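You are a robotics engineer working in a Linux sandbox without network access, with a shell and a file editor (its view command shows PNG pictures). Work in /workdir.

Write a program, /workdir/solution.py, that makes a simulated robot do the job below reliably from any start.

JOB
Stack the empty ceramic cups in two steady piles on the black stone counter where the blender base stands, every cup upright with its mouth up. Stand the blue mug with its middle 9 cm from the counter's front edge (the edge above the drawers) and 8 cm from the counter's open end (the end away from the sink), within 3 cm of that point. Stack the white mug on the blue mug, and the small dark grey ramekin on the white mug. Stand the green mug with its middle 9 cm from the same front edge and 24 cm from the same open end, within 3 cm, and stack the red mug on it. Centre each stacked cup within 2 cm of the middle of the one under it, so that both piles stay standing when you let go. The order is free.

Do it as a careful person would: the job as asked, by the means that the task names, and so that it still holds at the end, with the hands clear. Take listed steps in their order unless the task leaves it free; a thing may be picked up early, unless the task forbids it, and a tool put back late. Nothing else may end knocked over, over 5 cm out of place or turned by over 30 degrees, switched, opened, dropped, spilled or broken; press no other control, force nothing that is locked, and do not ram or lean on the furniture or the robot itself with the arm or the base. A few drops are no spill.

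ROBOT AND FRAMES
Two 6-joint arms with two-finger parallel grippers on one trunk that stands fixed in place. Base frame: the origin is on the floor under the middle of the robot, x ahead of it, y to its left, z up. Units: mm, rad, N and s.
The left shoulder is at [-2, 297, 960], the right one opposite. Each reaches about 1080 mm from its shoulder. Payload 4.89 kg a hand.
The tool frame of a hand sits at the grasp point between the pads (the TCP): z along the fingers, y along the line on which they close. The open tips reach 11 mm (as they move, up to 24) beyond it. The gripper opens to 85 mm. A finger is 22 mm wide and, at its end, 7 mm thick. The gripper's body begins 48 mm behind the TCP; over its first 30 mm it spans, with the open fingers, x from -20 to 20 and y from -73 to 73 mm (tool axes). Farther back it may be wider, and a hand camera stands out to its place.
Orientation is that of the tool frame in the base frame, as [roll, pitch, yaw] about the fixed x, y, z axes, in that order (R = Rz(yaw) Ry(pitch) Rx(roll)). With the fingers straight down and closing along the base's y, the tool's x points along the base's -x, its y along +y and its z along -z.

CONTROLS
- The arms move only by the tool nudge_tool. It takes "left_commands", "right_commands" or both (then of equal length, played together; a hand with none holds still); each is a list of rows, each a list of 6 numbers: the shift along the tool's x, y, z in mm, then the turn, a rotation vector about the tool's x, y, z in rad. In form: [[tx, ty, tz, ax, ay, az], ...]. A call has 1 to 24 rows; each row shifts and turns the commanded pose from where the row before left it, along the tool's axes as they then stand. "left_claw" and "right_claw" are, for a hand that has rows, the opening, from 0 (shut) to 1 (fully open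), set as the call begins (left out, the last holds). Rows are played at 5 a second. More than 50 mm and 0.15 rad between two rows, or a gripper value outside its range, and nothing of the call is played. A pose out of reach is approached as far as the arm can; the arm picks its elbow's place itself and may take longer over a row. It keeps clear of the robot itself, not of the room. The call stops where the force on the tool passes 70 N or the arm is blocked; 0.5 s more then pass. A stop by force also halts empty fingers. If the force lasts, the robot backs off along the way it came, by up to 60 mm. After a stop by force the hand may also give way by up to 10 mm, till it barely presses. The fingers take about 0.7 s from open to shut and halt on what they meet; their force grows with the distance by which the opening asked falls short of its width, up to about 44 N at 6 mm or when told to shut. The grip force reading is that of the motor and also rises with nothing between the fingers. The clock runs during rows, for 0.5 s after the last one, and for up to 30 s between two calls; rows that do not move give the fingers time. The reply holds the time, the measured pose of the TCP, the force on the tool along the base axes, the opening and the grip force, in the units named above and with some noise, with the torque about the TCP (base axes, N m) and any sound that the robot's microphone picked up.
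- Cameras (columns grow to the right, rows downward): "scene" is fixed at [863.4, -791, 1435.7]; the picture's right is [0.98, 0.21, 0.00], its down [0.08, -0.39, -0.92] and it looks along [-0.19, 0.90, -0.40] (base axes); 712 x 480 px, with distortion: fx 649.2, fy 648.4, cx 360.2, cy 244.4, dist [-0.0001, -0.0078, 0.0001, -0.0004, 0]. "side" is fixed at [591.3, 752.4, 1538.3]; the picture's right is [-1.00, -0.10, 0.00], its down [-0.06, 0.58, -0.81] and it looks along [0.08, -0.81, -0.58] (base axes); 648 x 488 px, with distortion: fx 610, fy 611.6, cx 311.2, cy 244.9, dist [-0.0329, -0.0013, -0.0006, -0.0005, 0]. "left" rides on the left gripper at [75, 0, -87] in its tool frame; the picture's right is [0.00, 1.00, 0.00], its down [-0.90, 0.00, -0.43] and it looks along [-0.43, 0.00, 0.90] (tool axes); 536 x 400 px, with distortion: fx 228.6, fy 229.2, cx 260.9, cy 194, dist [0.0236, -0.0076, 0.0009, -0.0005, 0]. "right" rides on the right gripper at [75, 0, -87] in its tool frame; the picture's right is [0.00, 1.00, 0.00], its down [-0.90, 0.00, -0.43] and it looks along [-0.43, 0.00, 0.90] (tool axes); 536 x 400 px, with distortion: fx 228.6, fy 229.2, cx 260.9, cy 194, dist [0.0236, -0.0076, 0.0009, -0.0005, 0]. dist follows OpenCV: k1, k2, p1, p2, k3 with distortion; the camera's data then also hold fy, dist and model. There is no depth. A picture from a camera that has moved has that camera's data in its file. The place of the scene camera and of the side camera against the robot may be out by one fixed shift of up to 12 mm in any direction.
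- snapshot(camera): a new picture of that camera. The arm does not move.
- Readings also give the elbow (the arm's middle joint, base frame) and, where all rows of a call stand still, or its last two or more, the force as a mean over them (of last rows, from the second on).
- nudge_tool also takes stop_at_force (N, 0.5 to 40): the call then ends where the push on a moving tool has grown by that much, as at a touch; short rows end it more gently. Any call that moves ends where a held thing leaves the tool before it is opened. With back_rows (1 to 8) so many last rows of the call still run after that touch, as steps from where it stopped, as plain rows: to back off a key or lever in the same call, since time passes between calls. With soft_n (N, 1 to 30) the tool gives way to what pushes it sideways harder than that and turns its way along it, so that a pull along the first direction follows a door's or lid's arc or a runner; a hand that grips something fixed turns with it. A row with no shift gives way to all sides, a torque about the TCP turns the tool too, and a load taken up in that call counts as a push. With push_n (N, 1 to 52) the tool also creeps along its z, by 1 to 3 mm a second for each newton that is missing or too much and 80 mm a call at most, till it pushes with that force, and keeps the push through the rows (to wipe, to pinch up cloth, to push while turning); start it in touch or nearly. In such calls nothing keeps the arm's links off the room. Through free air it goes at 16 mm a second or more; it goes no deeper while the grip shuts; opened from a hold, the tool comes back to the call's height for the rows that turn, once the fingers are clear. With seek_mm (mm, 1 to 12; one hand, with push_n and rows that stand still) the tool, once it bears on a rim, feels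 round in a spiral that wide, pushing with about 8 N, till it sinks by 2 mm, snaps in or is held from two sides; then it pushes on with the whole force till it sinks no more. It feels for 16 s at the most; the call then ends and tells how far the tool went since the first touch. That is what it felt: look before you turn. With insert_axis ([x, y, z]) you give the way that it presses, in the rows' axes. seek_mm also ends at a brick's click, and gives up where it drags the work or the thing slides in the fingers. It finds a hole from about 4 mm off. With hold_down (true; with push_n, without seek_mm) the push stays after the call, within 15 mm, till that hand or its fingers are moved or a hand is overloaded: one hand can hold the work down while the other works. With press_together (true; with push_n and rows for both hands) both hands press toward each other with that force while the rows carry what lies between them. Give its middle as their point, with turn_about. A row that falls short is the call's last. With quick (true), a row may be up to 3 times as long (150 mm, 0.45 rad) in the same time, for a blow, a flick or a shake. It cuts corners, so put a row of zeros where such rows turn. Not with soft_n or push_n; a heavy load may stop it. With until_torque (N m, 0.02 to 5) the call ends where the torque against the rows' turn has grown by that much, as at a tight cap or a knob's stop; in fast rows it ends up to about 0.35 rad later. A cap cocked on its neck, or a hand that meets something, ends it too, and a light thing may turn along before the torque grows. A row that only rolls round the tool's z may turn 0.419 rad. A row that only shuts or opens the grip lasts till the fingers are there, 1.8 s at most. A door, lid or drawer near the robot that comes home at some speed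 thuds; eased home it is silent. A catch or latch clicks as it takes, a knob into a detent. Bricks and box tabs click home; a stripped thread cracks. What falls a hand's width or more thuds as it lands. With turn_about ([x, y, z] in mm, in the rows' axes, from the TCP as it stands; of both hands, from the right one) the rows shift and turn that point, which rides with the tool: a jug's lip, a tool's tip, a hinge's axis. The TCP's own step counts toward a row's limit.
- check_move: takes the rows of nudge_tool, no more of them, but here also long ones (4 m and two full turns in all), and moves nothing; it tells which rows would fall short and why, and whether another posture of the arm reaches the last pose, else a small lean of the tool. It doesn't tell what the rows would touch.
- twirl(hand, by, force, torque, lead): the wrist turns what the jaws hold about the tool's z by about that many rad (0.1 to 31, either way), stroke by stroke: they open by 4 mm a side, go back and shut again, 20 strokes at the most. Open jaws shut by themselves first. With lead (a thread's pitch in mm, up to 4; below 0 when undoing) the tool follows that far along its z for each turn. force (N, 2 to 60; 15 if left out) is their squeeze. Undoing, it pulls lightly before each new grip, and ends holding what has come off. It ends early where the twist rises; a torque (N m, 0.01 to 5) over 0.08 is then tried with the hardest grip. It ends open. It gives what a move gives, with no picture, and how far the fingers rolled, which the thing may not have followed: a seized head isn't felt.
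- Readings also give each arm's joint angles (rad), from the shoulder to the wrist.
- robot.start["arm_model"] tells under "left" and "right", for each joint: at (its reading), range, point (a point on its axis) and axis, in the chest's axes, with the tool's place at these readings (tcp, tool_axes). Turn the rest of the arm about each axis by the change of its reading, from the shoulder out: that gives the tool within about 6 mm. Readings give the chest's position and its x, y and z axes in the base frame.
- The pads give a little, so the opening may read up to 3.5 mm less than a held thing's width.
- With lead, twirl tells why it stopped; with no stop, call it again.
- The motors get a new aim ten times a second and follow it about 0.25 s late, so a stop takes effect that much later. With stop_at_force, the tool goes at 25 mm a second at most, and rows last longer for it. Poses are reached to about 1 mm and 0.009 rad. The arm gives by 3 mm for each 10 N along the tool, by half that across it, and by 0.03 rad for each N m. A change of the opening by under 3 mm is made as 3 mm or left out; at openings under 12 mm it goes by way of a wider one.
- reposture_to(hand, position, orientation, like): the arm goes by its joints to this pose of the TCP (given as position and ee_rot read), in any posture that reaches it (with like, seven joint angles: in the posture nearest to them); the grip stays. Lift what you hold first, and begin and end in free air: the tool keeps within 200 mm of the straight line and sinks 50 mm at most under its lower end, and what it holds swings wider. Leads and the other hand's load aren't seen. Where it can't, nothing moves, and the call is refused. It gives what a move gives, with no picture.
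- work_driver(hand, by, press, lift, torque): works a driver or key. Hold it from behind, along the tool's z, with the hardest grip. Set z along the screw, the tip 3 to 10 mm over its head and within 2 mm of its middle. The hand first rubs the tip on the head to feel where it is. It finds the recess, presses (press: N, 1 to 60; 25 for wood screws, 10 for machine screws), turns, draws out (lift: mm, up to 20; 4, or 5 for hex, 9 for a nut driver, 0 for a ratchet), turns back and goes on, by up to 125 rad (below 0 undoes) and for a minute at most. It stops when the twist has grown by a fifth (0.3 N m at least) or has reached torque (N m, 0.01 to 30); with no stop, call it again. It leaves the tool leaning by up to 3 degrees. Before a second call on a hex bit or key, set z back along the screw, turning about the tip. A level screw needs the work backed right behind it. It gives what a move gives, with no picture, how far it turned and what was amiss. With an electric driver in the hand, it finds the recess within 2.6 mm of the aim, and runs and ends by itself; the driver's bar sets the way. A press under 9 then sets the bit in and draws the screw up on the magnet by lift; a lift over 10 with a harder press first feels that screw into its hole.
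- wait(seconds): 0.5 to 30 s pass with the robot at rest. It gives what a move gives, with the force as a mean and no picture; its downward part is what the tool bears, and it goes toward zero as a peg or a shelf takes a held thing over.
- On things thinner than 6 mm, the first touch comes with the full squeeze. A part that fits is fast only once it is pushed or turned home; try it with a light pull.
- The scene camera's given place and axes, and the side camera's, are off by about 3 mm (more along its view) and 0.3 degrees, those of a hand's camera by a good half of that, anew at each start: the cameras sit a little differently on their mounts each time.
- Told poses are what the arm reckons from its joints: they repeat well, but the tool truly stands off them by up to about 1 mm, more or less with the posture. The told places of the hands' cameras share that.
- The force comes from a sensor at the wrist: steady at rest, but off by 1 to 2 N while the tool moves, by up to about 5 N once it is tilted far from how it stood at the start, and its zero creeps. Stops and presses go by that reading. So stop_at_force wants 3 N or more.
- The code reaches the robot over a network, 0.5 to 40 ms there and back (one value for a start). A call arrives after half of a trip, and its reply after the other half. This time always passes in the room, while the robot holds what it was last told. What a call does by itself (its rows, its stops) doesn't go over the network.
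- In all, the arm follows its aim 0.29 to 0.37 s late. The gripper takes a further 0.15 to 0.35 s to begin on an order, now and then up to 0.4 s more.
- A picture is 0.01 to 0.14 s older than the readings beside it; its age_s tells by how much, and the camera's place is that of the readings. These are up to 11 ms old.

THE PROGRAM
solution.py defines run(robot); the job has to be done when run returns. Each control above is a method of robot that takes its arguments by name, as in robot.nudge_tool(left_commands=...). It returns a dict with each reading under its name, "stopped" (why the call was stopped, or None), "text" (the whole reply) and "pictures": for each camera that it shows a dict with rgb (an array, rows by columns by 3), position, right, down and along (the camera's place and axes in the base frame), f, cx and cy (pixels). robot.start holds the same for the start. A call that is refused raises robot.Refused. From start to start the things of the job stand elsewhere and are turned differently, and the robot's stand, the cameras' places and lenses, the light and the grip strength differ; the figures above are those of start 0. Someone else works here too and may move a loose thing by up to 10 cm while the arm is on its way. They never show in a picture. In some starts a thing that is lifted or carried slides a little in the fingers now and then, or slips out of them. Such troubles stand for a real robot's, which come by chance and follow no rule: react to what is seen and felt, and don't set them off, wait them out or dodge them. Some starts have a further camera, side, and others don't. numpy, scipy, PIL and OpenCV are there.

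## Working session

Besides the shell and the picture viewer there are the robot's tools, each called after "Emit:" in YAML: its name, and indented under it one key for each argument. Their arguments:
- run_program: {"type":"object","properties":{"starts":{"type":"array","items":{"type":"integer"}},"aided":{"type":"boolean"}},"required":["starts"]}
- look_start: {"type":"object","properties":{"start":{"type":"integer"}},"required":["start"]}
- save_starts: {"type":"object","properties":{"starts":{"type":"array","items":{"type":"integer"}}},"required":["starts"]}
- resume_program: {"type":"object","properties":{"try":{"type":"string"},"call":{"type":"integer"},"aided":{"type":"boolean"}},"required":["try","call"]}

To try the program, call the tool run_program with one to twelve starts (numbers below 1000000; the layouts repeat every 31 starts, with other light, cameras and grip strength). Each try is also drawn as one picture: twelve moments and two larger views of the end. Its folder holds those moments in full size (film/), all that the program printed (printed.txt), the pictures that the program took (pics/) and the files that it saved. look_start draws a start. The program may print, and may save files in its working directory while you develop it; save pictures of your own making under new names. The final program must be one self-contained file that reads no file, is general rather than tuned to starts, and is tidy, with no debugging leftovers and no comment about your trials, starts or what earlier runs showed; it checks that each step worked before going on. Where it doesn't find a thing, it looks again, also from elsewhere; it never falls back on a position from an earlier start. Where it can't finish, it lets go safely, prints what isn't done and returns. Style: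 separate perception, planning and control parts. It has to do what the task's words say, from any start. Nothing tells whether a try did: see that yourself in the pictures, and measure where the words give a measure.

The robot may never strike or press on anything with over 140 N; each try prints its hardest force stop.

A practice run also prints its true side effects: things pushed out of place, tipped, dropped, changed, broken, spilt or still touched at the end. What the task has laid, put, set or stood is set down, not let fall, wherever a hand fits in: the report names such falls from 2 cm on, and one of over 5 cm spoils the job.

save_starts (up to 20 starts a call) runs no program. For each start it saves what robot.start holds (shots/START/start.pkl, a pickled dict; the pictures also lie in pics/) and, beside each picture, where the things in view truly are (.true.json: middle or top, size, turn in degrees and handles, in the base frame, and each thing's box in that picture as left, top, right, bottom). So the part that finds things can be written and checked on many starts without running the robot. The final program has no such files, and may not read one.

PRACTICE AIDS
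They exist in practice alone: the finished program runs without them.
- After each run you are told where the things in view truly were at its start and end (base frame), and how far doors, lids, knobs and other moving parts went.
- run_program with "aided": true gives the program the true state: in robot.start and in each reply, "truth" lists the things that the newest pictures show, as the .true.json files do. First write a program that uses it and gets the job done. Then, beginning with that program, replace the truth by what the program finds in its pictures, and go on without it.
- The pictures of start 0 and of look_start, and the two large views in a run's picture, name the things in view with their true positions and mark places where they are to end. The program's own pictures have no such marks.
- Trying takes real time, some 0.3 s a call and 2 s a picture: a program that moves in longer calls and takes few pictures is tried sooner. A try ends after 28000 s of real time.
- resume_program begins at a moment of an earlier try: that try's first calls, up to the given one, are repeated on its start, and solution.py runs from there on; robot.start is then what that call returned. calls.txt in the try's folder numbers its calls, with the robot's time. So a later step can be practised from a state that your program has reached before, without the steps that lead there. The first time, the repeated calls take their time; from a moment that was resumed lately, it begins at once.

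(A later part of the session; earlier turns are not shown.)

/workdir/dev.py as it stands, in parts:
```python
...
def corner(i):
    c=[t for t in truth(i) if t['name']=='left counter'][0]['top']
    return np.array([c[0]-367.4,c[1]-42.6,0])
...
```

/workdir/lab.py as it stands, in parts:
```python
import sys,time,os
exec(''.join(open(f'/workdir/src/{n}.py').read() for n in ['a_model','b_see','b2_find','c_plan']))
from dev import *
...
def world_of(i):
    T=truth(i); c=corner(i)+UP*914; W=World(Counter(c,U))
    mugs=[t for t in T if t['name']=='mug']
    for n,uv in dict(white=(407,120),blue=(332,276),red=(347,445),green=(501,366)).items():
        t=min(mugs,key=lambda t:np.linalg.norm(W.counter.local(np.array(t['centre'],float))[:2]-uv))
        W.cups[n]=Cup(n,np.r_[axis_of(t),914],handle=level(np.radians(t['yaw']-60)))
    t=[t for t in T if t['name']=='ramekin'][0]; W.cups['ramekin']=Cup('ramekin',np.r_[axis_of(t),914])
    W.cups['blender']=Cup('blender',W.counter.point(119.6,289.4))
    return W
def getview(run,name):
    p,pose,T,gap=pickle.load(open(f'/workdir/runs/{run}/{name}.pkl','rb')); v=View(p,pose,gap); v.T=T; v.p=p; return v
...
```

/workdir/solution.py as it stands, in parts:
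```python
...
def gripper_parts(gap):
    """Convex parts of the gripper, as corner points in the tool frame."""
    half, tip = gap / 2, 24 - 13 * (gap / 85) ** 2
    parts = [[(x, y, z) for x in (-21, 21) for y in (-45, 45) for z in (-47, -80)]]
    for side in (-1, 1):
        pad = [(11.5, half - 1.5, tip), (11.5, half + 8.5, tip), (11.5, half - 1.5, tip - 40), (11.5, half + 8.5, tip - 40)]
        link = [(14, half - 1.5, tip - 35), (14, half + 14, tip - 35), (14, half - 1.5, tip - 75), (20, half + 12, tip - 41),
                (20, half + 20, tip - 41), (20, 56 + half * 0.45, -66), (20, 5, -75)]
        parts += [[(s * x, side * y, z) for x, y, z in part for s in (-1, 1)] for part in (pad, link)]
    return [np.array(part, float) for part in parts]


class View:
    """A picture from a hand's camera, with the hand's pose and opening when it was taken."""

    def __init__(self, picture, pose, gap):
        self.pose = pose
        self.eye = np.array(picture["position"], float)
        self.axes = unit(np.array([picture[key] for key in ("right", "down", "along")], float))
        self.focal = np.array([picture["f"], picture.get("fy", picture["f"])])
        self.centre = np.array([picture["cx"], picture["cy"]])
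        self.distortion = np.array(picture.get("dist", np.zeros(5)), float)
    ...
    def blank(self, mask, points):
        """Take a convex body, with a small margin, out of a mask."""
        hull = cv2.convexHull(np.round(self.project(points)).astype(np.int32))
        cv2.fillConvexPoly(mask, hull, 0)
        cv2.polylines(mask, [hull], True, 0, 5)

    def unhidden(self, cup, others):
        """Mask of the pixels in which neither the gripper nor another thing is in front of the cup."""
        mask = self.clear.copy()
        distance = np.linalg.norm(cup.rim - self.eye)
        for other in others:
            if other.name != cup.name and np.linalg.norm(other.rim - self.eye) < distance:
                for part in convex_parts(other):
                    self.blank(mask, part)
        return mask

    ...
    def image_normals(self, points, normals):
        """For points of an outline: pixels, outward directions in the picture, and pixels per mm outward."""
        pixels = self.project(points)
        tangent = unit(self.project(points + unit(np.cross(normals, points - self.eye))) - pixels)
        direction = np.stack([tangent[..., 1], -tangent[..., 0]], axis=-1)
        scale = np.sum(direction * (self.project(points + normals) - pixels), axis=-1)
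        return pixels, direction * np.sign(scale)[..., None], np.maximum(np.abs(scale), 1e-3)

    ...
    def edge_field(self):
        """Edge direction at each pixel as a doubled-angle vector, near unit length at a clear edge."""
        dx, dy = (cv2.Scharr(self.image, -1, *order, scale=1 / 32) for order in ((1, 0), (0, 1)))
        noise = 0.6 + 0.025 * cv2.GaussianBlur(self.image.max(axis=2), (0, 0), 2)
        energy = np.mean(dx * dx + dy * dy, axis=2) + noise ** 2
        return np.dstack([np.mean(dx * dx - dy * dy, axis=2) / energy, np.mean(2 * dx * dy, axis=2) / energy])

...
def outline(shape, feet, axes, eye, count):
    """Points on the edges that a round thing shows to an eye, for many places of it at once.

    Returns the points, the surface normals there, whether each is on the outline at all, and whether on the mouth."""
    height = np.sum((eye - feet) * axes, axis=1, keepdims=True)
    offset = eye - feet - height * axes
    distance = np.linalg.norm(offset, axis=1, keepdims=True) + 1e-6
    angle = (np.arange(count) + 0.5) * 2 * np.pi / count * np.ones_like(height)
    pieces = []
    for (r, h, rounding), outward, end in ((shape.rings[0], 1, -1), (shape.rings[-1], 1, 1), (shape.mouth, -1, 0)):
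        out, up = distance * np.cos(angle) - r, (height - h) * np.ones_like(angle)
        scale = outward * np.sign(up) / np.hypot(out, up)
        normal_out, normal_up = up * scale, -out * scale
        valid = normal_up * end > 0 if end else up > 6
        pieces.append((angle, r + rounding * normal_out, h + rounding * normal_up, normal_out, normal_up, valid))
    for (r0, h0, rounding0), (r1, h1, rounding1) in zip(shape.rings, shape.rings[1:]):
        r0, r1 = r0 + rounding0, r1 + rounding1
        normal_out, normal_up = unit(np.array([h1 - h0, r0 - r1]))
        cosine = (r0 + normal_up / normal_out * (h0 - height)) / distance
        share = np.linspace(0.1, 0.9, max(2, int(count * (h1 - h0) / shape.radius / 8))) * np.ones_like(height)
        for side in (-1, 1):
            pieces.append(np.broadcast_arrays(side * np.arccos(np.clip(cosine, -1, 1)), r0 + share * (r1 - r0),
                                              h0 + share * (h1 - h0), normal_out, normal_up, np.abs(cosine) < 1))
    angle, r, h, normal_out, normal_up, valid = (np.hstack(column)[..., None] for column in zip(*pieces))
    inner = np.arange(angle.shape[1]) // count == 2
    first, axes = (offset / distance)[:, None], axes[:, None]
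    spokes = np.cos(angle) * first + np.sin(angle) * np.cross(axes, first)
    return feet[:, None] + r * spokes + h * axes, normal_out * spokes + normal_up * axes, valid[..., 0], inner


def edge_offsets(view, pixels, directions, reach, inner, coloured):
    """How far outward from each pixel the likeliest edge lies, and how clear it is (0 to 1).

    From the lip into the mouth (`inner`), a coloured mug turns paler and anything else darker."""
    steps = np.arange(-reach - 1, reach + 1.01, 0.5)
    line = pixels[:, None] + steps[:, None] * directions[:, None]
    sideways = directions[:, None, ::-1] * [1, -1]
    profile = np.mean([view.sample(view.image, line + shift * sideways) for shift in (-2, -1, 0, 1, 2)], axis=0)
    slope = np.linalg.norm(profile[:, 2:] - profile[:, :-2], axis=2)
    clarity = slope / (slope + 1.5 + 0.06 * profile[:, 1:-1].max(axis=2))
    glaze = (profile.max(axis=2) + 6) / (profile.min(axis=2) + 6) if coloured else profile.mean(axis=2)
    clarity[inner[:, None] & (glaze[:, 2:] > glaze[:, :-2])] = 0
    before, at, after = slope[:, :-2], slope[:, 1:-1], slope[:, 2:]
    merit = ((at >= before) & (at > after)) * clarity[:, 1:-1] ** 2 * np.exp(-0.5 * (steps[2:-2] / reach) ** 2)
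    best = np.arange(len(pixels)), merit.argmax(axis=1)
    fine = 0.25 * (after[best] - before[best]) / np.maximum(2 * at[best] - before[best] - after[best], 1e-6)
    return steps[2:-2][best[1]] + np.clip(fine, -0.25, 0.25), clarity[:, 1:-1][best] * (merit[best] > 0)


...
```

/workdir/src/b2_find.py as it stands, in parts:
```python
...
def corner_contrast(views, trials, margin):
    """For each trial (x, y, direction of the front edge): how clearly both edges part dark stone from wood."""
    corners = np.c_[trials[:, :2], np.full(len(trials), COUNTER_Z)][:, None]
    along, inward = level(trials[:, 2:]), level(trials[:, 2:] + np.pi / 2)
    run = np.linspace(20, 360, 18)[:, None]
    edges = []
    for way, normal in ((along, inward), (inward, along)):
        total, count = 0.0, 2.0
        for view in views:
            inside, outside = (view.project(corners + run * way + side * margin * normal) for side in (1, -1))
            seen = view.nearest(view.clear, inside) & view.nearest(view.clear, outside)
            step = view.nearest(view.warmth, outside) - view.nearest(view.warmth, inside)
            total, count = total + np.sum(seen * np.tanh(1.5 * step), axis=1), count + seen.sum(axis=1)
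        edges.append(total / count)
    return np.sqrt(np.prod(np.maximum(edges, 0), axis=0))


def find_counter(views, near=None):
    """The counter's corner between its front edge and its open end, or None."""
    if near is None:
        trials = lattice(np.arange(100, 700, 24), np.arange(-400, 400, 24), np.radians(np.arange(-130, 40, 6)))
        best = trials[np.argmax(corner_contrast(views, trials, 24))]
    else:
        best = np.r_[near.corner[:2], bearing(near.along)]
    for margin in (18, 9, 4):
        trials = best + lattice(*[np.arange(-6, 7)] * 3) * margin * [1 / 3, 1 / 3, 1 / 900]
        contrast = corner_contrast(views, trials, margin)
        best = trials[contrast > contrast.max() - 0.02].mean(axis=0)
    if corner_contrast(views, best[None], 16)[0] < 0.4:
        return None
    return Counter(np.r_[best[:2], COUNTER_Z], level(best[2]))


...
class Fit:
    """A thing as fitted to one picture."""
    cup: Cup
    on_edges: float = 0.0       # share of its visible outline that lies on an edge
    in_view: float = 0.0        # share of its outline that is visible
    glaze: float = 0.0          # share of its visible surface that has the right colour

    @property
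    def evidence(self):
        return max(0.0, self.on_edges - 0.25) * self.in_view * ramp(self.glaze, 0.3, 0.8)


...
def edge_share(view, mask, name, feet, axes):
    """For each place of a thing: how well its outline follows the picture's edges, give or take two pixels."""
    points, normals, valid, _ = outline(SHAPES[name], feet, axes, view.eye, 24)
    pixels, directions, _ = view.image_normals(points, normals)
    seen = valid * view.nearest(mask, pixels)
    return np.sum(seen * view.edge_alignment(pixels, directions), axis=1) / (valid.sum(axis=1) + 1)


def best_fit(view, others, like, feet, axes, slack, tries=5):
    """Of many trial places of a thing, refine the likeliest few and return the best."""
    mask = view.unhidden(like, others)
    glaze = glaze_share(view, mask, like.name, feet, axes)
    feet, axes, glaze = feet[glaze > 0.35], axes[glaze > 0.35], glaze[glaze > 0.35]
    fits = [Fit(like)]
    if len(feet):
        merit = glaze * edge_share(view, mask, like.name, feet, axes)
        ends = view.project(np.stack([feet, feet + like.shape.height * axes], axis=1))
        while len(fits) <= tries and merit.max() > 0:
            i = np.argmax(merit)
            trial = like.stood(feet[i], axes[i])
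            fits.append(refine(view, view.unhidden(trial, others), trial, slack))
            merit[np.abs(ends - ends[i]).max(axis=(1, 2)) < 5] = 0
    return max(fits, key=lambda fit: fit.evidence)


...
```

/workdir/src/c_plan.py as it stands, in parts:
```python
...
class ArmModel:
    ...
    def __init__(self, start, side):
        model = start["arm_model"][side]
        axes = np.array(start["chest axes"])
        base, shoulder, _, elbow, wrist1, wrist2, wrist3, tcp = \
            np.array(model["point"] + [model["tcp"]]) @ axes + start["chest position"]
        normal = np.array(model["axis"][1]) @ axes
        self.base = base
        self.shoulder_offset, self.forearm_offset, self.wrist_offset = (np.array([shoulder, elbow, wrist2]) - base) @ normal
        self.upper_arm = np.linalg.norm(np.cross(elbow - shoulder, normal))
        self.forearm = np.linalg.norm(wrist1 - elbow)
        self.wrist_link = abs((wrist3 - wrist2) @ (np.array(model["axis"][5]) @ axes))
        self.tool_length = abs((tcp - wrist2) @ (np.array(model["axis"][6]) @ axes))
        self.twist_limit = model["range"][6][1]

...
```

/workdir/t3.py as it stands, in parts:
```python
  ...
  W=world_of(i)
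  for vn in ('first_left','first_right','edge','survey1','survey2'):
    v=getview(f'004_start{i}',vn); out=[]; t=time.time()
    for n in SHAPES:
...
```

View /workdir/v/a.png

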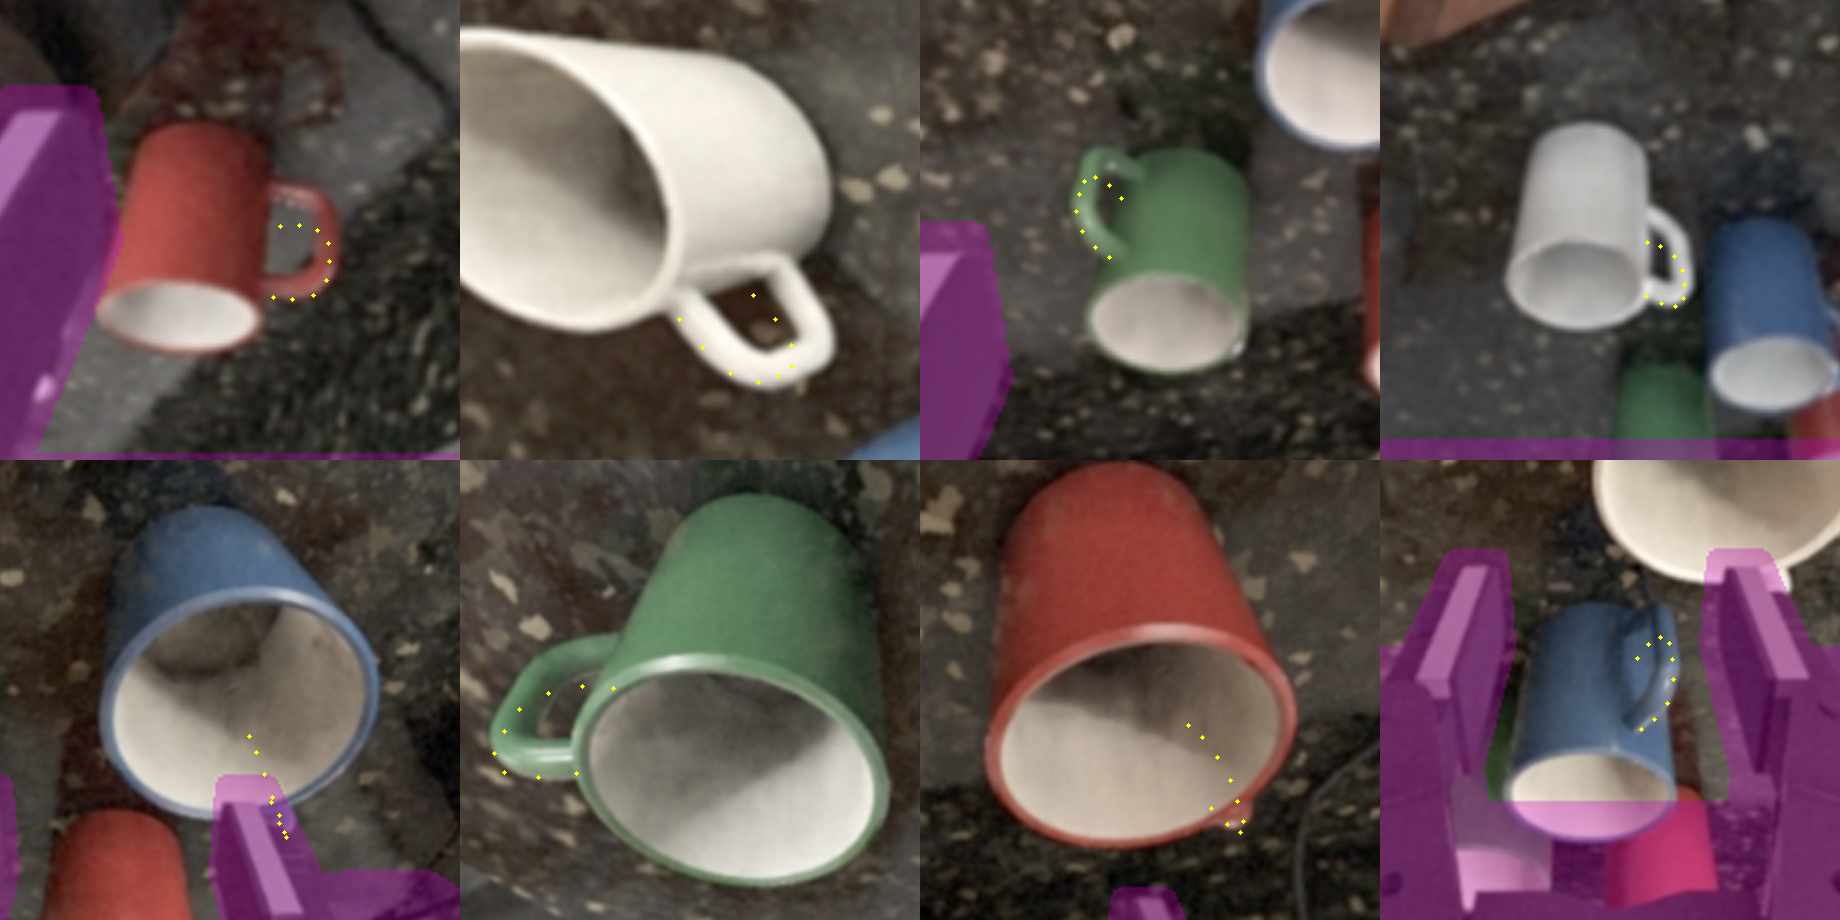

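```bash
cd /workdir; cat > src/a_model.py <<'E'
"""Stack four mugs and a ramekin in two piles on the kitchen counter.

The hands' cameras find the counter's corner and the cups. Each cup is pinched by its wall, carried low,
centred by sight over its place, lowered until it touches, let go and looked at again.

Parts: the model of the cups and the room, perception, planning, control, and the job itself.
Lengths are in mm and angles in rad; places are in the robot's base frame unless said otherwise.
"""
from dataclasses import dataclass, field, replace
from functools import cached_property

import cv2
import numpy as np
from scipy import sparse
from scipy.sparse.csgraph import dijkstra
from scipy.spatial.transform import Rotation

# ======================================================================================
# Model: the task, the cups and the room
# ======================================================================================

UP = np.array([0.0, 0.0, 1.0])
FINGERS_DOWN = np.diag([-1.0, 1.0, -1.0])
COUNTER_Z = 914.0

# Each pile: its distance from the open end and from the front edge, and its cups from the bottom up.
PILES = (((80.0, 90.0), ("blue", "white", "ramekin")),
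         ((240.0, 90.0), ("green", "red")))

# Fixed furniture as boxes: spans along the front edge (from the open end), into the depth, and in height.
FURNITURE = (((0, 1500), (0, 640), (0, COUNTER_Z)),            # counter
             ((15, 1500), (320, 640), (1368, 2200)),           # wall cabinets
             ((-100, 1500), (605, 800), (0, 2200)),            # wall, backsplash and what hangs there
             ((730, 1200), (40, 640), (0, 1330)))              # tap


@dataclass(frozen=True)
class Shape:
    """A round thing. Rings are rounded edges, each (radius, height, radius of the rounding)."""
    radius: float
    height: float
    rings: tuple                    # its outside, from the foot up to the lip
    mouth: tuple                    # the inner edge of the lip
    pinch_depth: float = 0.0        # how far the finger tips go below the rim


MUG = Shape(40.0, 92.0, ((37.0, 3.6, 0.4), (38.3, 90.65, 1.6)), (35.9, 91.3, 0.0), pinch_depth=34.0)
RAMEKIN = Shape(43.0, 35.0, ((40.0, 0.2, 0.2), (40.8, 33.4, 2.2)), (40.2, 35.0, 0.0), pinch_depth=22.0)
BLENDER = Shape(88.0, 162.0, ((81.0, 3.5, 8.0), (73.4, 130.0, 0.0), (57.3, 160.4, 0.0)), (51.2, 161.7, 0.0))
SHAPES = {"blender": BLENDER, "white": MUG, "blue": MUG, "green": MUG, "red": MUG, "ramekin": RAMEKIN}
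HUES = {"blue": (-1, 0, 1), "green": (-0.5, 1, -0.5), "red": (1, -0.5, -0.5)}

# The middle line of a mug's handle: distance from the mug's axis, and height.
HANDLE = np.array([(46, 77), (56, 77), (65, 73), (70, 63), (71, 49), (70, 35), (65, 25), (56, 21), (46, 21)], float)
HANDLE_REACH = 77.0

# Discs that enclose the blender base and its dial, wherever that points: radius, and span of height.
BLENDER_DISCS = ((88, 0, 50), (102, 39, 87), (78, 87, 145), (59, 145, 163))


def unit(v):
    return v / np.maximum(np.linalg.norm(v, axis=-1, keepdims=True), 1e-9)


def wrap(angle):
    return (angle + np.pi) % (2 * np.pi) - np.pi


def level(angle):
    """Horizontal unit vectors at the given angles."""
    return np.stack([np.cos(angle), np.sin(angle), np.zeros_like(angle)], axis=-1)


def bearing(v):
    return np.arctan2(v[..., 1], v[..., 0])


def apart(a, b):
    """Horizontal distance."""
    return np.linalg.norm(a[..., :2] - b[..., :2], axis=-1)


def swing(a, b):
    """The least rotation that takes one unit vector to another."""
    return Rotation.from_rotvec(unit(np.cross(a, b)) * np.arccos(np.clip(a @ b, -1, 1))).as_matrix()


def spokes(axis, count):
    """Unit vectors all round an axis, or round each of many axes."""
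    first = unit(np.cross(axis, [0.6, 0.8, 0.001]))[..., None, :]
    angles = np.linspace(0, 2 * np.pi, count, endpoint=False)[:, None]
    return np.cos(angles) * first + np.sin(angles) * np.cross(axis[..., None, :], first)


def lattice(*ranges):
    """All combinations of the values in the ranges, one a row."""
    return np.stack(np.meshgrid(*ranges, indexing="ij"), axis=-1).reshape(-1, len(ranges))


@dataclass
class Cup:
    """Where a cup is. The blender base, being round and open at the top, is described the same way."""
    name: str
    foot: np.ndarray                    # middle of its underside
    axis: np.ndarray = field(default_factory=UP.copy)
    handles: np.ndarray = None          # the directions in which its handle may point

    def __post_init__(self):
        if self.handles is None:
            self.handles = spokes(self.axis, 48 if self.shape is MUG else 0)

    @property
    def shape(self):
        return SHAPES[self.name]

    @property
    def rim(self):
        return self.foot + self.axis * self.shape.height

    @property
    def lean(self):
        return np.arccos(np.clip(self.axis[2], -1, 1))

    @property
    def handle(self):
        """The direction of the handle, or None where there is none or it is not known well."""
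        total = self.handles.sum(axis=0)
        return unit(total) if np.linalg.norm(total) > 0.9 * len(self.handles) else None

    def carried(self, turn, shift):
        """The cup after a rigid motion."""
        return Cup(self.name, turn @ self.foot + shift, turn @ self.axis, self.handles @ turn.T)

    def stood(self, foot, axis=UP):
        """The cup at another place, turned no more than the new axis needs."""
        turn = swing(self.axis, axis)
        return self.carried(turn, foot - turn @ self.foot)

    def rests_on(self, other):
        return self.name != other.name and np.linalg.norm(self.foot - other.rim) < 30


def rotation(pose):
    """The tool's axes at a pose: the TCP's place, then the tool's heading, its tilt from straight down
    towards that heading, and its sideways lean."""
    pose = np.asarray(pose)
    angles = (pose[..., 3:] * [1, -1, 1]).reshape(-1, 3)
    return (Rotation.from_euler("ZYX", angles).as_matrix() @ FINGERS_DOWN).reshape(pose.shape[:-1] + (3, 3))


def make_pose(position, turn):
    return np.r_[position, Rotation.from_matrix(turn @ FINGERS_DOWN).as_euler("ZYX") * [1, -1, 1]]


def raised(pose, by):
    return pose + np.r_[0, 0, by, 0, 0, 0]


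def to_tool(cup, pose):
    turn = rotation(pose).T
    return cup.carried(turn, -turn @ pose[:3])


def from_tool(cup, pose):
    return cup.carried(rotation(pose), pose[:3])


@dataclass
class Counter:
    corner: np.ndarray      # where the front edge meets the open end
    along: np.ndarray       # along the front edge, towards the sink

    @property
    def axes(self):
        return np.array([self.along, np.cross(UP, self.along), UP])

    def point(self, along, depth, z=COUNTER_Z):
        return np.stack(np.broadcast_arrays(along, depth, z - COUNTER_Z), axis=-1) @ self.axes + self.corner

    def local(self, points):
        """Distance from the open end, distance from the front edge, and height over the floor."""
        return (points - self.corner) @ self.axes.T + UP * COUNTER_Z


@dataclass
class World:
    counter: Counter
    cups: dict = field(default_factory=dict)        # those whose place is known, by name

    def others(self, name):
        return [cup for cup in self.cups.values() if cup.name != name]

    def on_top_of(self, name):
        return next((cup for cup in self.cups.values() if cup.rests_on(self.cups[name])), None)


E
cat > src/b_see.py <<'E'
# ======================================================================================
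# Perception: the counter, the cups and the blender base in the hands' pictures
# ======================================================================================

SURE = 0.22             # evidence that finds a thing
LIKELY = 0.12           # evidence that confirms a thing where it is expected

# How far a fit may go from its trial place: sideways, in height, and in lean.
STANDING = (10.0, 1.5, 0.003)
STACKED = (10.0, 3.0, 0.1)
HELD = (10.0, 10.0, 0.2)


def ramp(value, low, high):
    return np.clip((value - low) / (high - low), 0, 1)


def gripper_parts(gap):
    """Convex parts of the gripper, as corner points in the tool frame."""
    half, tip = gap / 2, 24 - 13 * (gap / 85) ** 2
    parts = [[(x, y, z) for x in (-21, 21) for y in (-45, 45) for z in (-47, -80)]]
    for side in (-1, 1):
        pad = [(11.5, half + y, tip - z) for y in (-1.5, 8.5) for z in (0, 40)]
        link = [(14, half - 1.5, tip - 35), (14, half + 14, tip - 35), (14, half - 1.5, tip - 75),
                (20, half + 12, tip - 41), (20, half + 20, tip - 41), (20, 56 + half * 0.45, -66), (20, 5, -75)]
        parts += [[(s * x, side * y, z) for x, y, z in part for s in (-1, 1)] for part in (pad, link)]
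    return [np.array(part, float) for part in parts]


def convex_parts(cup):
    """Points whose hulls enclose a thing's body and then its handle."""
    parts = [np.vstack([cup.foot + (r + rounding) * spokes(cup.axis, 32) + (h + side * rounding / 2) * cup.axis
                        for r, h, rounding in cup.shape.rings for side in (-1, 1)])]
    if cup.handle is not None:
        corners = lattice((38, HANDLE_REACH), (-9, 9), (15, 83))
        parts.append(cup.foot + corners @ [cup.handle, np.cross(cup.axis, cup.handle), cup.axis])
    return parts


class View:
    """A picture from a hand's camera, with the hand's pose and opening when it was taken."""

    def __init__(self, picture, pose, gap):
        self.pose = pose
        self.eye = np.array(picture["position"], float)
        self.axes = unit(np.array([picture[key] for key in ("right", "down", "along")], float))
        self.focal = np.array([picture["f"], picture.get("fy", picture["f"])])
        self.centre = np.array([picture["cx"], picture["cy"]])
        self.distortion = np.array(picture.get("dist", np.zeros(5)), float)
        self.image = cv2.GaussianBlur(picture["rgb"].astype(np.float32), (0, 0), 0.7)
        self.clear = np.zeros(self.image.shape[:2], np.uint8)
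        self.clear[3:-3, 3:-3] = 1
        for part in gripper_parts(gap):
            self.blank(self.clear, part @ rotation(pose).T + pose[:3])

    def project(self, points):
        local = (points - self.eye) @ self.axes.T
        depth = np.maximum(local[..., 2], 0.3 * np.hypot(local[..., 0], local[..., 1]) + 1e-6)
        x, y = local[..., 0] / depth, local[..., 1] / depth
        k1, k2, p1, p2, k3 = self.distortion
        r2 = np.minimum(x * x + y * y, 2.5)
        radial = 1 + r2 * (k1 + r2 * (k2 + r2 * k3))
        bent = [x * radial + 2 * p1 * x * y + p2 * (r2 + 2 * x * x),
                y * radial + 2 * p2 * x * y + p1 * (r2 + 2 * y * y)]
        return np.stack(bent, axis=-1) * self.focal + self.centre

    def plane_points(self, z, spacing):
        """Points of a level plane that lie about `spacing` pixels apart in the picture."""
        rows, columns = self.clear.shape
        pixels = lattice(np.arange(0, columns, spacing), np.arange(0, rows, spacing))
        rays = np.c_[(pixels - self.centre) / self.focal, np.ones(len(pixels))] @ self.axes
        rays = rays[rays[:, 2] < -0.1]
        return self.eye + rays * (z - self.eye[2]) / rays[:, 2:]

    def blank(self, mask, points):
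        """Take a convex body, with a small margin, out of a mask."""
        hull = cv2.convexHull(np.round(self.project(points)).astype(np.int32))
        cv2.fillConvexPoly(mask, hull, 0)
        cv2.polylines(mask, [hull], True, 0, 5)

    def unhidden(self, cup, others):
        """Mask of the pixels in which neither the gripper nor another thing is in front of the cup."""
        mask = self.clear.copy()
        distance = np.linalg.norm(cup.rim - self.eye)
        for other in others:
            if np.linalg.norm(other.rim - self.eye) < distance:
                for part in convex_parts(other):
                    self.blank(mask, part)
        return mask

    @staticmethod
    def nearest(layer, pixels):
        columns = np.clip(np.round(pixels[..., 0]).astype(int), 0, layer.shape[1] - 1)
        rows = np.clip(np.round(pixels[..., 1]).astype(int), 0, layer.shape[0] - 1)
        return layer[rows, columns]

    def colours(self, pixels):
        return cv2.remap(self.image, pixels.astype(np.float32), None, cv2.INTER_LINEAR, borderMode=cv2.BORDER_REPLICATE)

    def image_normals(self, points, normals):
        """For points of an outline: pixels, outward directions in the picture, and pixels per mm outward."""
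        pixels = self.project(points)
        tangent = unit(self.project(points + unit(np.cross(normals, points - self.eye))) - pixels)
        direction = np.stack([tangent[..., 1], -tangent[..., 0]], axis=-1)
        scale = np.sum(direction * (self.project(points + normals) - pixels), axis=-1)
        return pixels, direction * np.sign(scale)[..., None], np.maximum(np.abs(scale), 1e-3)

    @cached_property
    def edge_field(self):
        """Edge direction at each pixel as a doubled-angle vector, near unit length at a clear edge."""
        dx, dy = (cv2.Scharr(self.image, -1, *order, scale=1 / 32) for order in ((1, 0), (0, 1)))
        noise = 0.6 + 0.025 * cv2.GaussianBlur(self.image.max(axis=2), (0, 0), 2)
        energy = np.mean(dx * dx + dy * dy, axis=2) + noise ** 2
        doubled = np.dstack([np.mean(dx * dx - dy * dy, axis=2), np.mean(2 * dx * dy, axis=2)])
        return cv2.GaussianBlur(doubled / energy[..., None], (0, 0), 1.2)

    def edge_alignment(self, pixels, directions):
        """How well the picture's edges run square to the directions, from -1 to 1."""
        x, y = directions[..., 0], directions[..., 1]
        return np.sum(np.stack([x * x - y * y, 2 * x * y], axis=-1) * self.nearest(self.edge_field, pixels), axis=-1)

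    @cached_property
    def warmth(self):
        """High on wood and low on the stone, its specks included."""
        red, green, _ = np.moveaxis(self.image, 2, 0)
        return cv2.medianBlur(np.log(np.maximum(2 * red - green, 0) + 8), 5)

    @cached_property
    def tints(self):
        """For each thing, how well each pixel's colour suits it, from 0 to 1. The stone sets the white balance."""
        logs = np.log(self.image + 6)
        light = logs.mean(axis=2)
        stone, middling = np.percentile(light[self.clear > 0], [25, 50])
        hue = logs - light[..., None]
        hue -= 0.7 * np.median(hue[(self.clear > 0) & (light <= middling)], axis=0)
        red, green, blue = np.moveaxis(cv2.GaussianBlur(hue, (0, 0), 0.8), 2, 0)
        plain = 1 - ramp(np.ptp([red, green, blue], axis=0), 0.25, 0.45)
        light -= stone
        return {"red": ramp(red - green - 0.8 * np.abs(green - blue), 0.25, 0.55),
                "green": ramp(green - np.maximum(red, blue), 0.08, 0.22),
                "blue": ramp(np.minimum(blue - red, 2.5 * (blue - green)), 0.15, 0.4),
                "white": plain * ramp(light, 0.5, 1.0),
                "ramekin": 1 - ramp(light, 0.9, 1.4),
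                "blender": 1 - ramp(light, 0.6, 1.1)}


def corner_contrast(views, trials, margin):
    """For each trial (x, y, direction of the front edge): how clearly both edges part dark stone from wood."""
    corners = np.c_[trials[:, :2], np.full(len(trials), COUNTER_Z)][:, None]
    along, inward = level(trials[:, 2:]), level(trials[:, 2:] + np.pi / 2)
    run = np.linspace(20, 360, 18)[:, None]
    edges = []
    for way, normal in ((along, inward), (inward, along)):
        total, count = 0.0, 2.0
        for view in views:
            inside, outside = (view.project(corners + run * way + side * margin * normal) for side in (1, -1))
            seen = view.nearest(view.clear, inside) & view.nearest(view.clear, outside)
            step = view.nearest(view.warmth, outside) - view.nearest(view.warmth, inside)
            total, count = total + np.sum(seen * np.tanh(1.5 * step), axis=1), count + seen.sum(axis=1)
        edges.append(total / count)
    return np.sqrt(np.prod(np.maximum(edges, 0), axis=0))


def find_counter(views, near=None):
    """The counter's corner between its front edge and its open end, or None."""
    if near is None:
        trials = lattice(np.arange(100, 700, 24), np.arange(-400, 400, 24), np.radians(np.arange(-130, 40, 6)))
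        best = trials[np.argmax(corner_contrast(views, trials, 24))]
    else:
        best = np.r_[near.corner[:2], bearing(near.along)]
    for margin in (18, 9, 4):
        trials = best + lattice(*[np.arange(-6, 7)] * 3) * margin * [1 / 3, 1 / 3, 1 / 900]
        contrast = corner_contrast(views, trials, margin)
        best = trials[contrast > contrast.max() - 0.02].mean(axis=0)
    if corner_contrast(views, best[None], 16)[0] < 0.4:
        return None
    return Counter(np.r_[best[:2], COUNTER_Z], level(best[2]))


def outline(shape, feet, axes, eye, count):
    """Points on the edges that a round thing shows to an eye, for many places of it at once.

    Returns the points, the surface normals there, whether each is on the outline at all, and whether on the mouth."""
    height = np.sum((eye - feet) * axes, axis=1, keepdims=True)
    offset = eye - feet - height * axes
    distance = np.linalg.norm(offset, axis=1, keepdims=True) + 1e-6
    angle = (np.arange(count) + 0.5) * 2 * np.pi / count * np.ones_like(height)
    pieces = []
    for (r, h, rounding), outward, end in ((shape.rings[0], 1, -1), (shape.rings[-1], 1, 1), (shape.mouth, -1, 0)):
        out, up = distance * np.cos(angle) - r, (height - h) * np.ones_like(angle)
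        scale = outward * np.sign(up) / np.hypot(out, up)
        normal_out, normal_up = up * scale, -out * scale
        valid = normal_up * end > 0 if end else up > 6
        pieces.append((angle, r + rounding * normal_out, h + rounding * normal_up, normal_out, normal_up, valid))
    for (r0, h0, rounding0), (r1, h1, rounding1) in zip(shape.rings, shape.rings[1:]):
        r0, r1 = r0 + rounding0, r1 + rounding1
        normal_out, normal_up = unit(np.array([h1 - h0, r0 - r1]))
        cosine = (r0 + normal_up / normal_out * (h0 - height)) / distance
        share = np.linspace(0.1, 0.9, max(2, int(count * (h1 - h0) / shape.radius / 8))) * np.ones_like(height)
        for side in (-1, 1):
            pieces.append(np.broadcast_arrays(side * np.arccos(np.clip(cosine, -1, 1)), r0 + share * (r1 - r0),
                                              h0 + share * (h1 - h0), normal_out, normal_up, np.abs(cosine) < 1))
    angle, r, h, normal_out, normal_up, valid = (np.hstack(column)[..., None] for column in zip(*pieces))
    inner = np.arange(angle.shape[1]) // count == 2
    first, axes = (offset / distance)[:, None], axes[:, None]
    radial = np.cos(angle) * first + np.sin(angle) * np.cross(axes, first)
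    return feet[:, None] + r * radial + h * axes, normal_out * radial + normal_up * axes, valid[..., 0], inner


def share_in_view(view, cup, others):
    points, _, valid, _ = outline(cup.shape, cup.foot[None], cup.axis[None], view.eye, 48)
    return view.nearest(view.unhidden(cup, others), view.project(points[valid])).sum() / max(1, valid.sum())


def glaze_share(view, mask, name, feet, axes):
    """For each place of a thing: how well the colours suit it, on its outside and, for a mug, on its white inside."""
    shape = SHAPES[name]
    radial = spokes(axes, 16)

    def share(tint, radius, heights, outward):
        total, count = 0.07, 0.1
        for height in heights:
            points = feet[:, None] + radius * radial + height * shape.height * axes[:, None]
            pixels = view.project(points)
            facing = outward * np.sum(unit(view.eye - points) * radial, axis=2)
            weight = np.maximum(facing - 0.1, 0) * view.nearest(mask, pixels)
            total = total + np.sum(weight * view.nearest(view.tints[tint], pixels), axis=1)
            count = count + weight.sum(axis=1)
        return total / count

    outside = share(name, shape.rings[-1][0], (0.25, 0.5, 0.8), 1)
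    return np.minimum(outside, share("white" if shape is MUG else name, shape.mouth[0], (0.85,), -1))


def edge_share(view, mask, name, feet, axes):
    """For each place of a thing: how well its outline follows the picture's edges, give or take two pixels."""
    points, normals, valid, _ = outline(SHAPES[name], feet, axes, view.eye, 24)
    pixels, directions, _ = view.image_normals(points, normals)
    seen = valid * view.nearest(mask, pixels)
    return np.sum(seen * view.edge_alignment(pixels, directions), axis=1) / (valid.sum(axis=1) + 1)


def edge_offsets(view, pixels, directions, reach, inner, hue):
    """How far outward from each pixel the likeliest edge lies, and how clear it is (0 to 1).

    From the lip into the mouth (`inner`), the glaze's hue has to fade."""
    steps = np.arange(-reach - 1, reach + 1.01, 0.5)
    line = pixels[:, None] + steps[:, None] * directions[:, None]
    sideways = directions[:, None, ::-1] * [1, -1]
    profile = np.mean([view.colours(line + shift * sideways) for shift in (-2, -1, 0, 1, 2)], axis=0)
    slope = np.linalg.norm(profile[:, 2:] - profile[:, :-2], axis=2)
    clarity = slope / (slope + 1.5 + 0.06 * profile[:, 1:-1].max(axis=2))
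    glaze = np.log(profile + 6) @ hue
    clarity[inner[:, None] & (glaze[:, 2:] > glaze[:, :-2])] = 0
    before, at, after = slope[:, :-2], slope[:, 1:-1], slope[:, 2:]
    merit = ((at >= before) & (at > after)) * clarity[:, 1:-1] ** 2 * np.exp(-0.5 * (steps[2:-2] / reach) ** 2)
    best = np.arange(len(pixels)), merit.argmax(axis=1)
    fine = 0.25 * (after[best] - before[best]) / np.maximum(2 * at[best] - before[best] - after[best], 1e-6)
    return steps[2:-2][best[1]] + np.clip(fine, -0.25, 0.25), clarity[:, 1:-1][best] * (merit[best] > 0)


@dataclass
class Fit:
    """A thing as fitted to one picture."""
    cup: Cup
    on_edges: float = 0.0       # share of its visible outline that lies on an edge
    in_view: float = 0.0        # share of its outline that is visible
    glaze: float = 0.0          # share of its visible surface that has the right colour

    @property
    def evidence(self):
        return max(0.0, self.on_edges - 0.25) * self.in_view * ramp(self.glaze, 0.3, 0.8)


def refine(view, mask, cup, slack):
    """Fit a thing's outline to the picture's edges, by robust least squares."""
    start, hue = cup, HUES.get(cup.name, (1, 1, 1))
    stiffness = 1 / np.array(slack)[[0, 0, 1, 2, 2, 2]] ** 2
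    for reach in (5, 4, 3, 2.5, 2, 2, 2):
        (points,), (normals,), (valid,), inner = outline(cup.shape, cup.foot[None], cup.axis[None], view.eye, 90)
        pixels, directions, scale = view.image_normals(points, normals)
        seen = valid & (view.nearest(mask, pixels) > 0)
        if seen.sum() < 25:
            return Fit(cup)
        points, normals, pixels, directions, scale = (a[seen] for a in (points, normals, pixels, directions, scale))
        offsets, clarity = edge_offsets(view, pixels, directions, reach, inner[seen], hue)
        jacobian = np.c_[normals, np.cross(points - cup.foot, normals)] * scale[:, None]
        drift = np.r_[cup.foot - start.foot, np.cross(start.axis, cup.axis)]
        step = np.zeros(6)
        for width in (reach, reach / 2, reach / 4):
            weight = clarity ** 2 / (1 + ((offsets - jacobian @ step) / width) ** 2) ** 2
            step = np.linalg.solve(jacobian.T @ (weight[:, None] * jacobian) + np.diag(stiffness),
                                   jacobian.T @ (weight * offsets) - stiffness * drift)
        cup = cup.stood(cup.foot + step[:3], unit(cup.axis + np.cross(step[3:], cup.axis)))
    aligned = ramp(view.edge_alignment(pixels, directions), 0.1, 0.4)
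    on_edge = (np.abs(offsets - jacobian @ step) < 1.2) * ramp(clarity, 0.2, 0.4) * aligned
    glaze = glaze_share(view, mask, cup.name, cup.foot[None], cup.axis[None])[0]
    return Fit(cup, on_edge.mean(), seen.sum() / valid.sum(), glaze)


def best_fit(view, others, like, feet, axes, slack, tries=6):
    """Of many trial places of a thing, refine the likeliest few and return the best."""
    mask = view.unhidden(like, others)
    glaze = glaze_share(view, mask, like.name, feet, axes)
    feet, axes, glaze = feet[glaze > 0.35], axes[glaze > 0.35], glaze[glaze > 0.35]
    fits = [Fit(like)]
    if len(feet):
        merit = glaze * edge_share(view, mask, like.name, feet, axes)
        ends = view.project(np.stack([feet, feet + like.shape.height * axes], axis=1))
        while len(fits) <= tries and merit.max() > 0:
            i = np.argmax(merit)
            trial = like.stood(feet[i], axes[i])
            fits.append(refine(view, view.unhidden(trial, others), trial, slack))
            merit[np.abs(ends - ends[i]).max(axis=(1, 2)) < 4] = 0
    return max(fits, key=lambda fit: fit.evidence)


def fit_anywhere(view, world, name, near=None):
    """Fit a thing that stands on the counter, anywhere in the picture or within a hand's breadth of a point."""
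    shape, others = SHAPES[name], world.others(name)
    feet = view.plane_points(COUNTER_Z + shape.height, spacing=3) - UP * shape.height
    along, depth, _ = world.counter.local(feet).T
    possible = (along > 0) & (along < 700) & (depth > 0) & (depth < 600)
    if near is not None:
        possible &= apart(feet, near) < 140
    for other in others:
        if other.foot[2] < COUNTER_Z + 10:
            possible &= apart(feet, other.foot) > shape.radius + other.shape.radius - 15
    like = Cup(name, view.eye - UP * shape.height if near is None else near)
    return best_fit(view, others, like, feet[possible], np.tile(UP, (possible.sum(), 1)), STANDING)


def fit_in_place(view, others, cup):
    """Fit a thing that is about where it is expected, and leans as expected."""
    span = np.arange(-10, 11, 2)
    feet = cup.foot + lattice(span, span, [0])
    slack = STANDING if cup.foot[2] < COUNTER_Z + 10 else STACKED[:2] + STANDING[2:]
    return best_fit(view, others, cup, feet, np.tile(cup.axis, (len(feet), 1)), slack, tries=3)


def fit_stacked(view, others, cup):
    """Fit a cup that stands on another, where it may have come to lean."""
    span, leans = np.arange(-6, 7, 3), np.arange(-7, 8) * 0.05
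    trials = lattice(span, span, [0], leans, leans, [1])
    return best_fit(view, others, cup, cup.foot + trials[:, :3], unit(trials[:, 3:]), STACKED)


def fit_held(view, others, held):
    """Fit the cup in the fingers, in which it may have slid down or swung. `held` is in the tool frame."""
    trials = lattice(np.arange(-4, 19, 2.5), (-3, 0, 3), np.arange(-3, 4) * 0.05, np.arange(-7, 8) * 0.045)
    cup, tool = from_tool(held, view.pose), rotation(view.pose)
    ahead = np.cross(tool[:, 1], cup.axis)
    turns = Rotation.from_rotvec(trials[:, 2:] @ [ahead, tool[:, 1]])
    feet = view.pose[:3] + turns.apply(cup.foot - view.pose[:3] + trials[:, :2] @ [-cup.axis, ahead])
    return best_fit(view, others, cup, feet, turns.apply(cup.axis), HELD)


def handle_votes(view, others, cup, directions):
    """For each direction of a mug's handle, how far the picture speaks for it (above 0) or against it."""
    points = cup.foot + HANDLE[:, :1] * directions[:, None] + HANDLE[:, 1:] * cup.axis
    pixels = view.project(points)
    visible = view.unhidden(cup, others)
    beside = visible.copy()
    for body in [cup] + [other for other in others if cup.name == "white"]:
        view.blank(beside, convex_parts(body)[0])
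    tint = view.nearest(cv2.dilate(view.tints[cup.name], np.ones((3, 3))), pixels)
    votes = view.nearest(beside, pixels) * (2 * tint - 1)
    relief = view.nearest(cv2.dilate(np.linalg.norm(view.edge_field, axis=2), np.ones((5, 5))), pixels)
    in_front = (view.nearest(visible - beside, pixels) > 0) & (directions @ unit(view.eye - cup.rim) > 0)[:, None]
    return np.sum(votes - 0.5 * in_front * (1 - ramp(relief, 0.25, 0.5)), axis=1)


def with_handle_seen(view, others, cup):
    """The mug with those directions of its handle left that the picture allows."""
    if cup.shape is not MUG:
        return cup
    any_way = spokes(cup.axis, 48)
    known, fresh = np.split(handle_votes(view, others, cup, np.vstack([cup.handles, any_way])), [len(cup.handles)])
    directions, votes = (cup.handles, known) if known.max() > fresh.max() - 4 else (any_way, fresh)
    return replace(cup, handles=directions[votes > votes.max() - 2])


E
rm src/b2_find.py
python - <<'E'
s=open('/workdir/lab.py').read().replace("'b_see','b2_find',","'b_see',").replace("handle=level(np.radians(t['yaw']-60)))","handles=level(np.radians(t['yaw']-60))[None])")
open('/workdir/lab.py','w').write(s)
E
cat > t4.py <<'E'
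exec(open('lab.py').read())
for i in range(1,9):
    W=world_of(i); M=World(W.counter); 
    for vn in ('edge','survey1','survey2','first_left','first_right'):
        v=getview(f'004_start{i}',vn); s=f'{i} {vn:12}'
        for n in SHAPES:
            if n not in M.cups:
                f=fit_anywhere(v,M,n)
                if f.evidence>SURE: M.cups[n]=f.cup
        for n,c in list(M.cups.items()):
            if c.shape is not MUG: continue
            f=fit_in_place(v,M.others(n),c)
            if f.evidence>LIKELY: M.cups[n]=replace(c,handles=with_handle_seen(v,M.others(n),f.cup).handles)
            c=M.cups[n]; e=np.degrees(wrap(bearing(c.handles)-bearing(W.cups[n].handle)))
            s+=f' | {n} {f.evidence:.2f} {len(e):2} [{e.min():4.0f},{e.max():4.0f}]'
        print(s, 'missing',set(SHAPES)-set(M.cups))
E
python t4.py
```

```text
1 edge         | white 0.66  2 [  -7,   1] | blue 0.53  4 [   1, 106] | green 0.34  3 [ -11,   4] missing {'ramekin', 'red'}
1 survey1      | white 0.71  2 [  -7,   1] | blue 0.51  1 [   1,   1] | green 0.53  3 [ -11,   4] | red 0.54 22 [ -82, 166] missing {'ramekin'}
1 survey2      | white 0.16  2 [  -7,   1] | blue 0.22  1 [   1,   1] | green 0.00  3 [ -11,   4] | red 0.30  3 [  -7,   8] missing set()
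1 first_left   | white 0.00  2 [  -7,   1] | blue 0.58  1 [   1,   1] | green 0.00  3 [ -11,   4] | red 0.00  3 [  -7,   8] missing set()
1 first_right  | white 0.63  1 [   1,   1] | blue 0.48  1 [   1,   1] | green 0.08  3 [ -11,   4] | red 0.00  3 [  -7,   8] missing set()
2 edge         | white 0.68  2 [  -7,   1] | blue 0.51  6 [  -7, 106] | green 0.40 26 [ -97, 150] missing {'ramekin', 'red'}
2 survey1      | white 0.71  2 [  -7,   1] | blue 0.51  2 [   1,   8] | green 0.56 18 [ -82, 150] | red 0.41 23 [ -82, 173] missing {'ramekin'}
2 survey2      | white 0.17  4 [ -89, -52] | blue 0.21  2 [   1,   8] | green 0.00 18 [ -82, 150] | red 0.18  4 [ -14,   8] missing set()
2 first_left   | white 0.00  4 [ -89, -52] | blue 0.60  2 [   1,   8] | green 0.00 18 [ -82, 150] | red 0.13  3 [  -7,   8] missing set()
2 first_right  | white 0.55  3 [  -7,   8] | blue 0.49  2 [   1,   8] | green 0.11 18 [ -82, 150] | red 0.00  3 [  -7,   8] missing set()
3 edge         | white 0.66  2 [  -7,   1] | blue 0.52  4 [   1,  98] missing {'ramekin', 'green', 'red'}
3 survey1      | white 0.70  2 [  -7,   1] | blue 0.57  2 [   1,   8] | green 0.49  2 [  -1,   6] | red 0.63 19 [ -82, 173] missing {'ramekin'}
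3 survey2      | white 0.09  2 [  -7,   1] | blue 0.22  2 [   1,   8] | green 0.00  2 [  -1,   6] | red 0.59  4 [ -14,   8] missing set()
3 first_left   | white 0.00  2 [  -7,   1] | blue 0.57  2 [   1,   8] | green 0.00  2 [  -1,   6] | red 0.09  4 [ -14,   8] missing set()
3 first_right  | white 0.68  1 [   1,   1] | blue 0.58  1 [   8,   8] | green 0.06  2 [  -1,   6] | red 0.07  4 [ -14,   8] missing set()
4 edge         | white 0.59  2 [  -7,   1] | blue 0.54  2 [  -1,   7] | green 0.36 21 [-175, 178] missing {'ramekin', 'red'}
4 survey1      | white 0.68  1 [   1,   1] | blue 0.41  1 [  -1,  -1] | green 0.41 19 [-175, 178] | red 0.58 17 [ -82, 173] missing {'ramekin'}
4 survey2      | white 0.14  1 [   1,   1] | blue 0.04  1 [  -1,  -1] | green 0.00 19 [-175, 178] | red 0.30  3 [  -7,   8] missing set()
4 first_left   | white 0.00  1 [   1,   1] | blue 0.17  1 [   7,   7] | green 0.00 19 [-175, 178] | red 0.00  3 [  -7,   8] missing set()
4 first_right  | white 0.58  1 [   1,   1] | blue 0.31  1 [   7,   7] | green 0.07 19 [-175, 178] | red 0.08  3 [  -7,   8] missing set()
5 edge         | white 0.67  2 [  -7,   1] | blue 0.51  2 [  -7,   1] | green 0.37 20 [ -79, 161] missing {'ramekin', 'red'}
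5 survey1      | white 0.57  2 [  -7,   1] | blue 0.53  2 [  -7,   1] | green 0.44 12 [ -57, 161] | red 0.59 21 [ -82, 166] missing {'ramekin'}
5 survey2      | white 0.12  2 [  -7,   1] | blue 0.20  2 [  -7,   1] | green 0.00 12 [ -57, 161] | red 0.48  4 [ -14,   8] missing set()
5 first_left   | white 0.00  2 [  -7,   1] | blue 0.15  2 [  -7,   1] | green 0.00 12 [ -57, 161] | red 0.00  4 [ -14,   8] missing set()
5 first_right  | white 0.55  2 [  -7,   1] | blue 0.62  1 [   1,   1] | green 0.10 12 [ -57, 161] | red 0.00  4 [ -14,   8] missing set()
6 edge         | white 0.66  2 [  -7,   1] | blue 0.50  7 [ -29,  98] | green 0.36 21 [-175, 177] missing {'ramekin', 'red'}
6 survey1      | white 0.72  2 [  -7,   1] | blue 0.51  2 [   1,   8] | green 0.46 11 [-153,  50] | red 0.57 20 [ -74, 166] missing {'ramekin'}
6 survey2      | white 0.12  2 [  -7,   1] | blue 0.21  2 [   1,   8] | green 0.00 11 [-153,  50] | red 0.39  4 [ -14,   8] missing set()
6 first_left   | white 0.00  2 [  -7,   1] | blue 0.52  2 [   1,   8] | green 0.00 11 [-153,  50] | red 0.13  4 [ -14,   8] missing set()
6 first_right  | white 0.53  2 [  -7,   1] | blue 0.46  2 [   1,   8] | green 0.13 11 [-153,  50] | red 0.06  4 [ -14,   8] missing set()
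7 edge         | white 0.67  2 [  -7,   1] | blue 0.48  1 [  -6,  -6] | green 0.35  3 [  -7,   8] missing {'ramekin', 'red'}
7 survey1      | white 0.70  2 [  -7,   1] | blue 0.49  1 [  -6,  -6] | green 0.54  2 [  -7,   1] | red 0.57 22 [ -82, 173] missing {'ramekin'}
7 survey2      | white 0.10  2 [  -7,   1] | blue 0.04  1 [  -6,  -6] | green 0.00  2 [  -7,   1] | red 0.55  4 [ -14,   8] missing set()
7 first_left   | white 0.04  2 [  -7,   1] | blue 0.32  1 [  -6,  -6] | green 0.00  2 [  -7,   1] | red 0.00  4 [ -14,   8] missing set()
7 first_right  | white 0.53  2 [  -7,   1] | blue 0.35  1 [  -6,  -6] | green 0.06  2 [  -7,   1] | red 0.00  4 [ -14,   8] missing set()
8 edge         | white 0.64  2 [  -7,   1] | blue 0.43  2 [  -3,   4] | green 0.36  2 [  -8,  -0] missing {'ramekin', 'red'}
8 survey1      | white 0.70  2 [  -7,   1] | blue 0.50  2 [  -3,   4] | green 0.58  2 [  -8,  -0] | red 0.61 20 [ -82, 166] missing {'ramekin'}
8 survey2      | white 0.07  2 [  -7,   1] | blue 0.16  2 [  -3,   4] | green 0.00  2 [  -8,  -0] | red 0.42  4 [ -14,   8] missing set()
8 first_left   | white 0.00  2 [  -7,   1] | blue 0.48  2 [  -3,   4] | green 0.00  2 [  -8,  -0] | red 0.00  4 [ -14,   8] missing set()
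8 first_right  | white 0.64  1 [   1,   1] | blue 0.47  2 [  -3,   4] | green 0.15  2 [  -8,  -0] | red 0.00  4 [ -14,   8] missing set()
```

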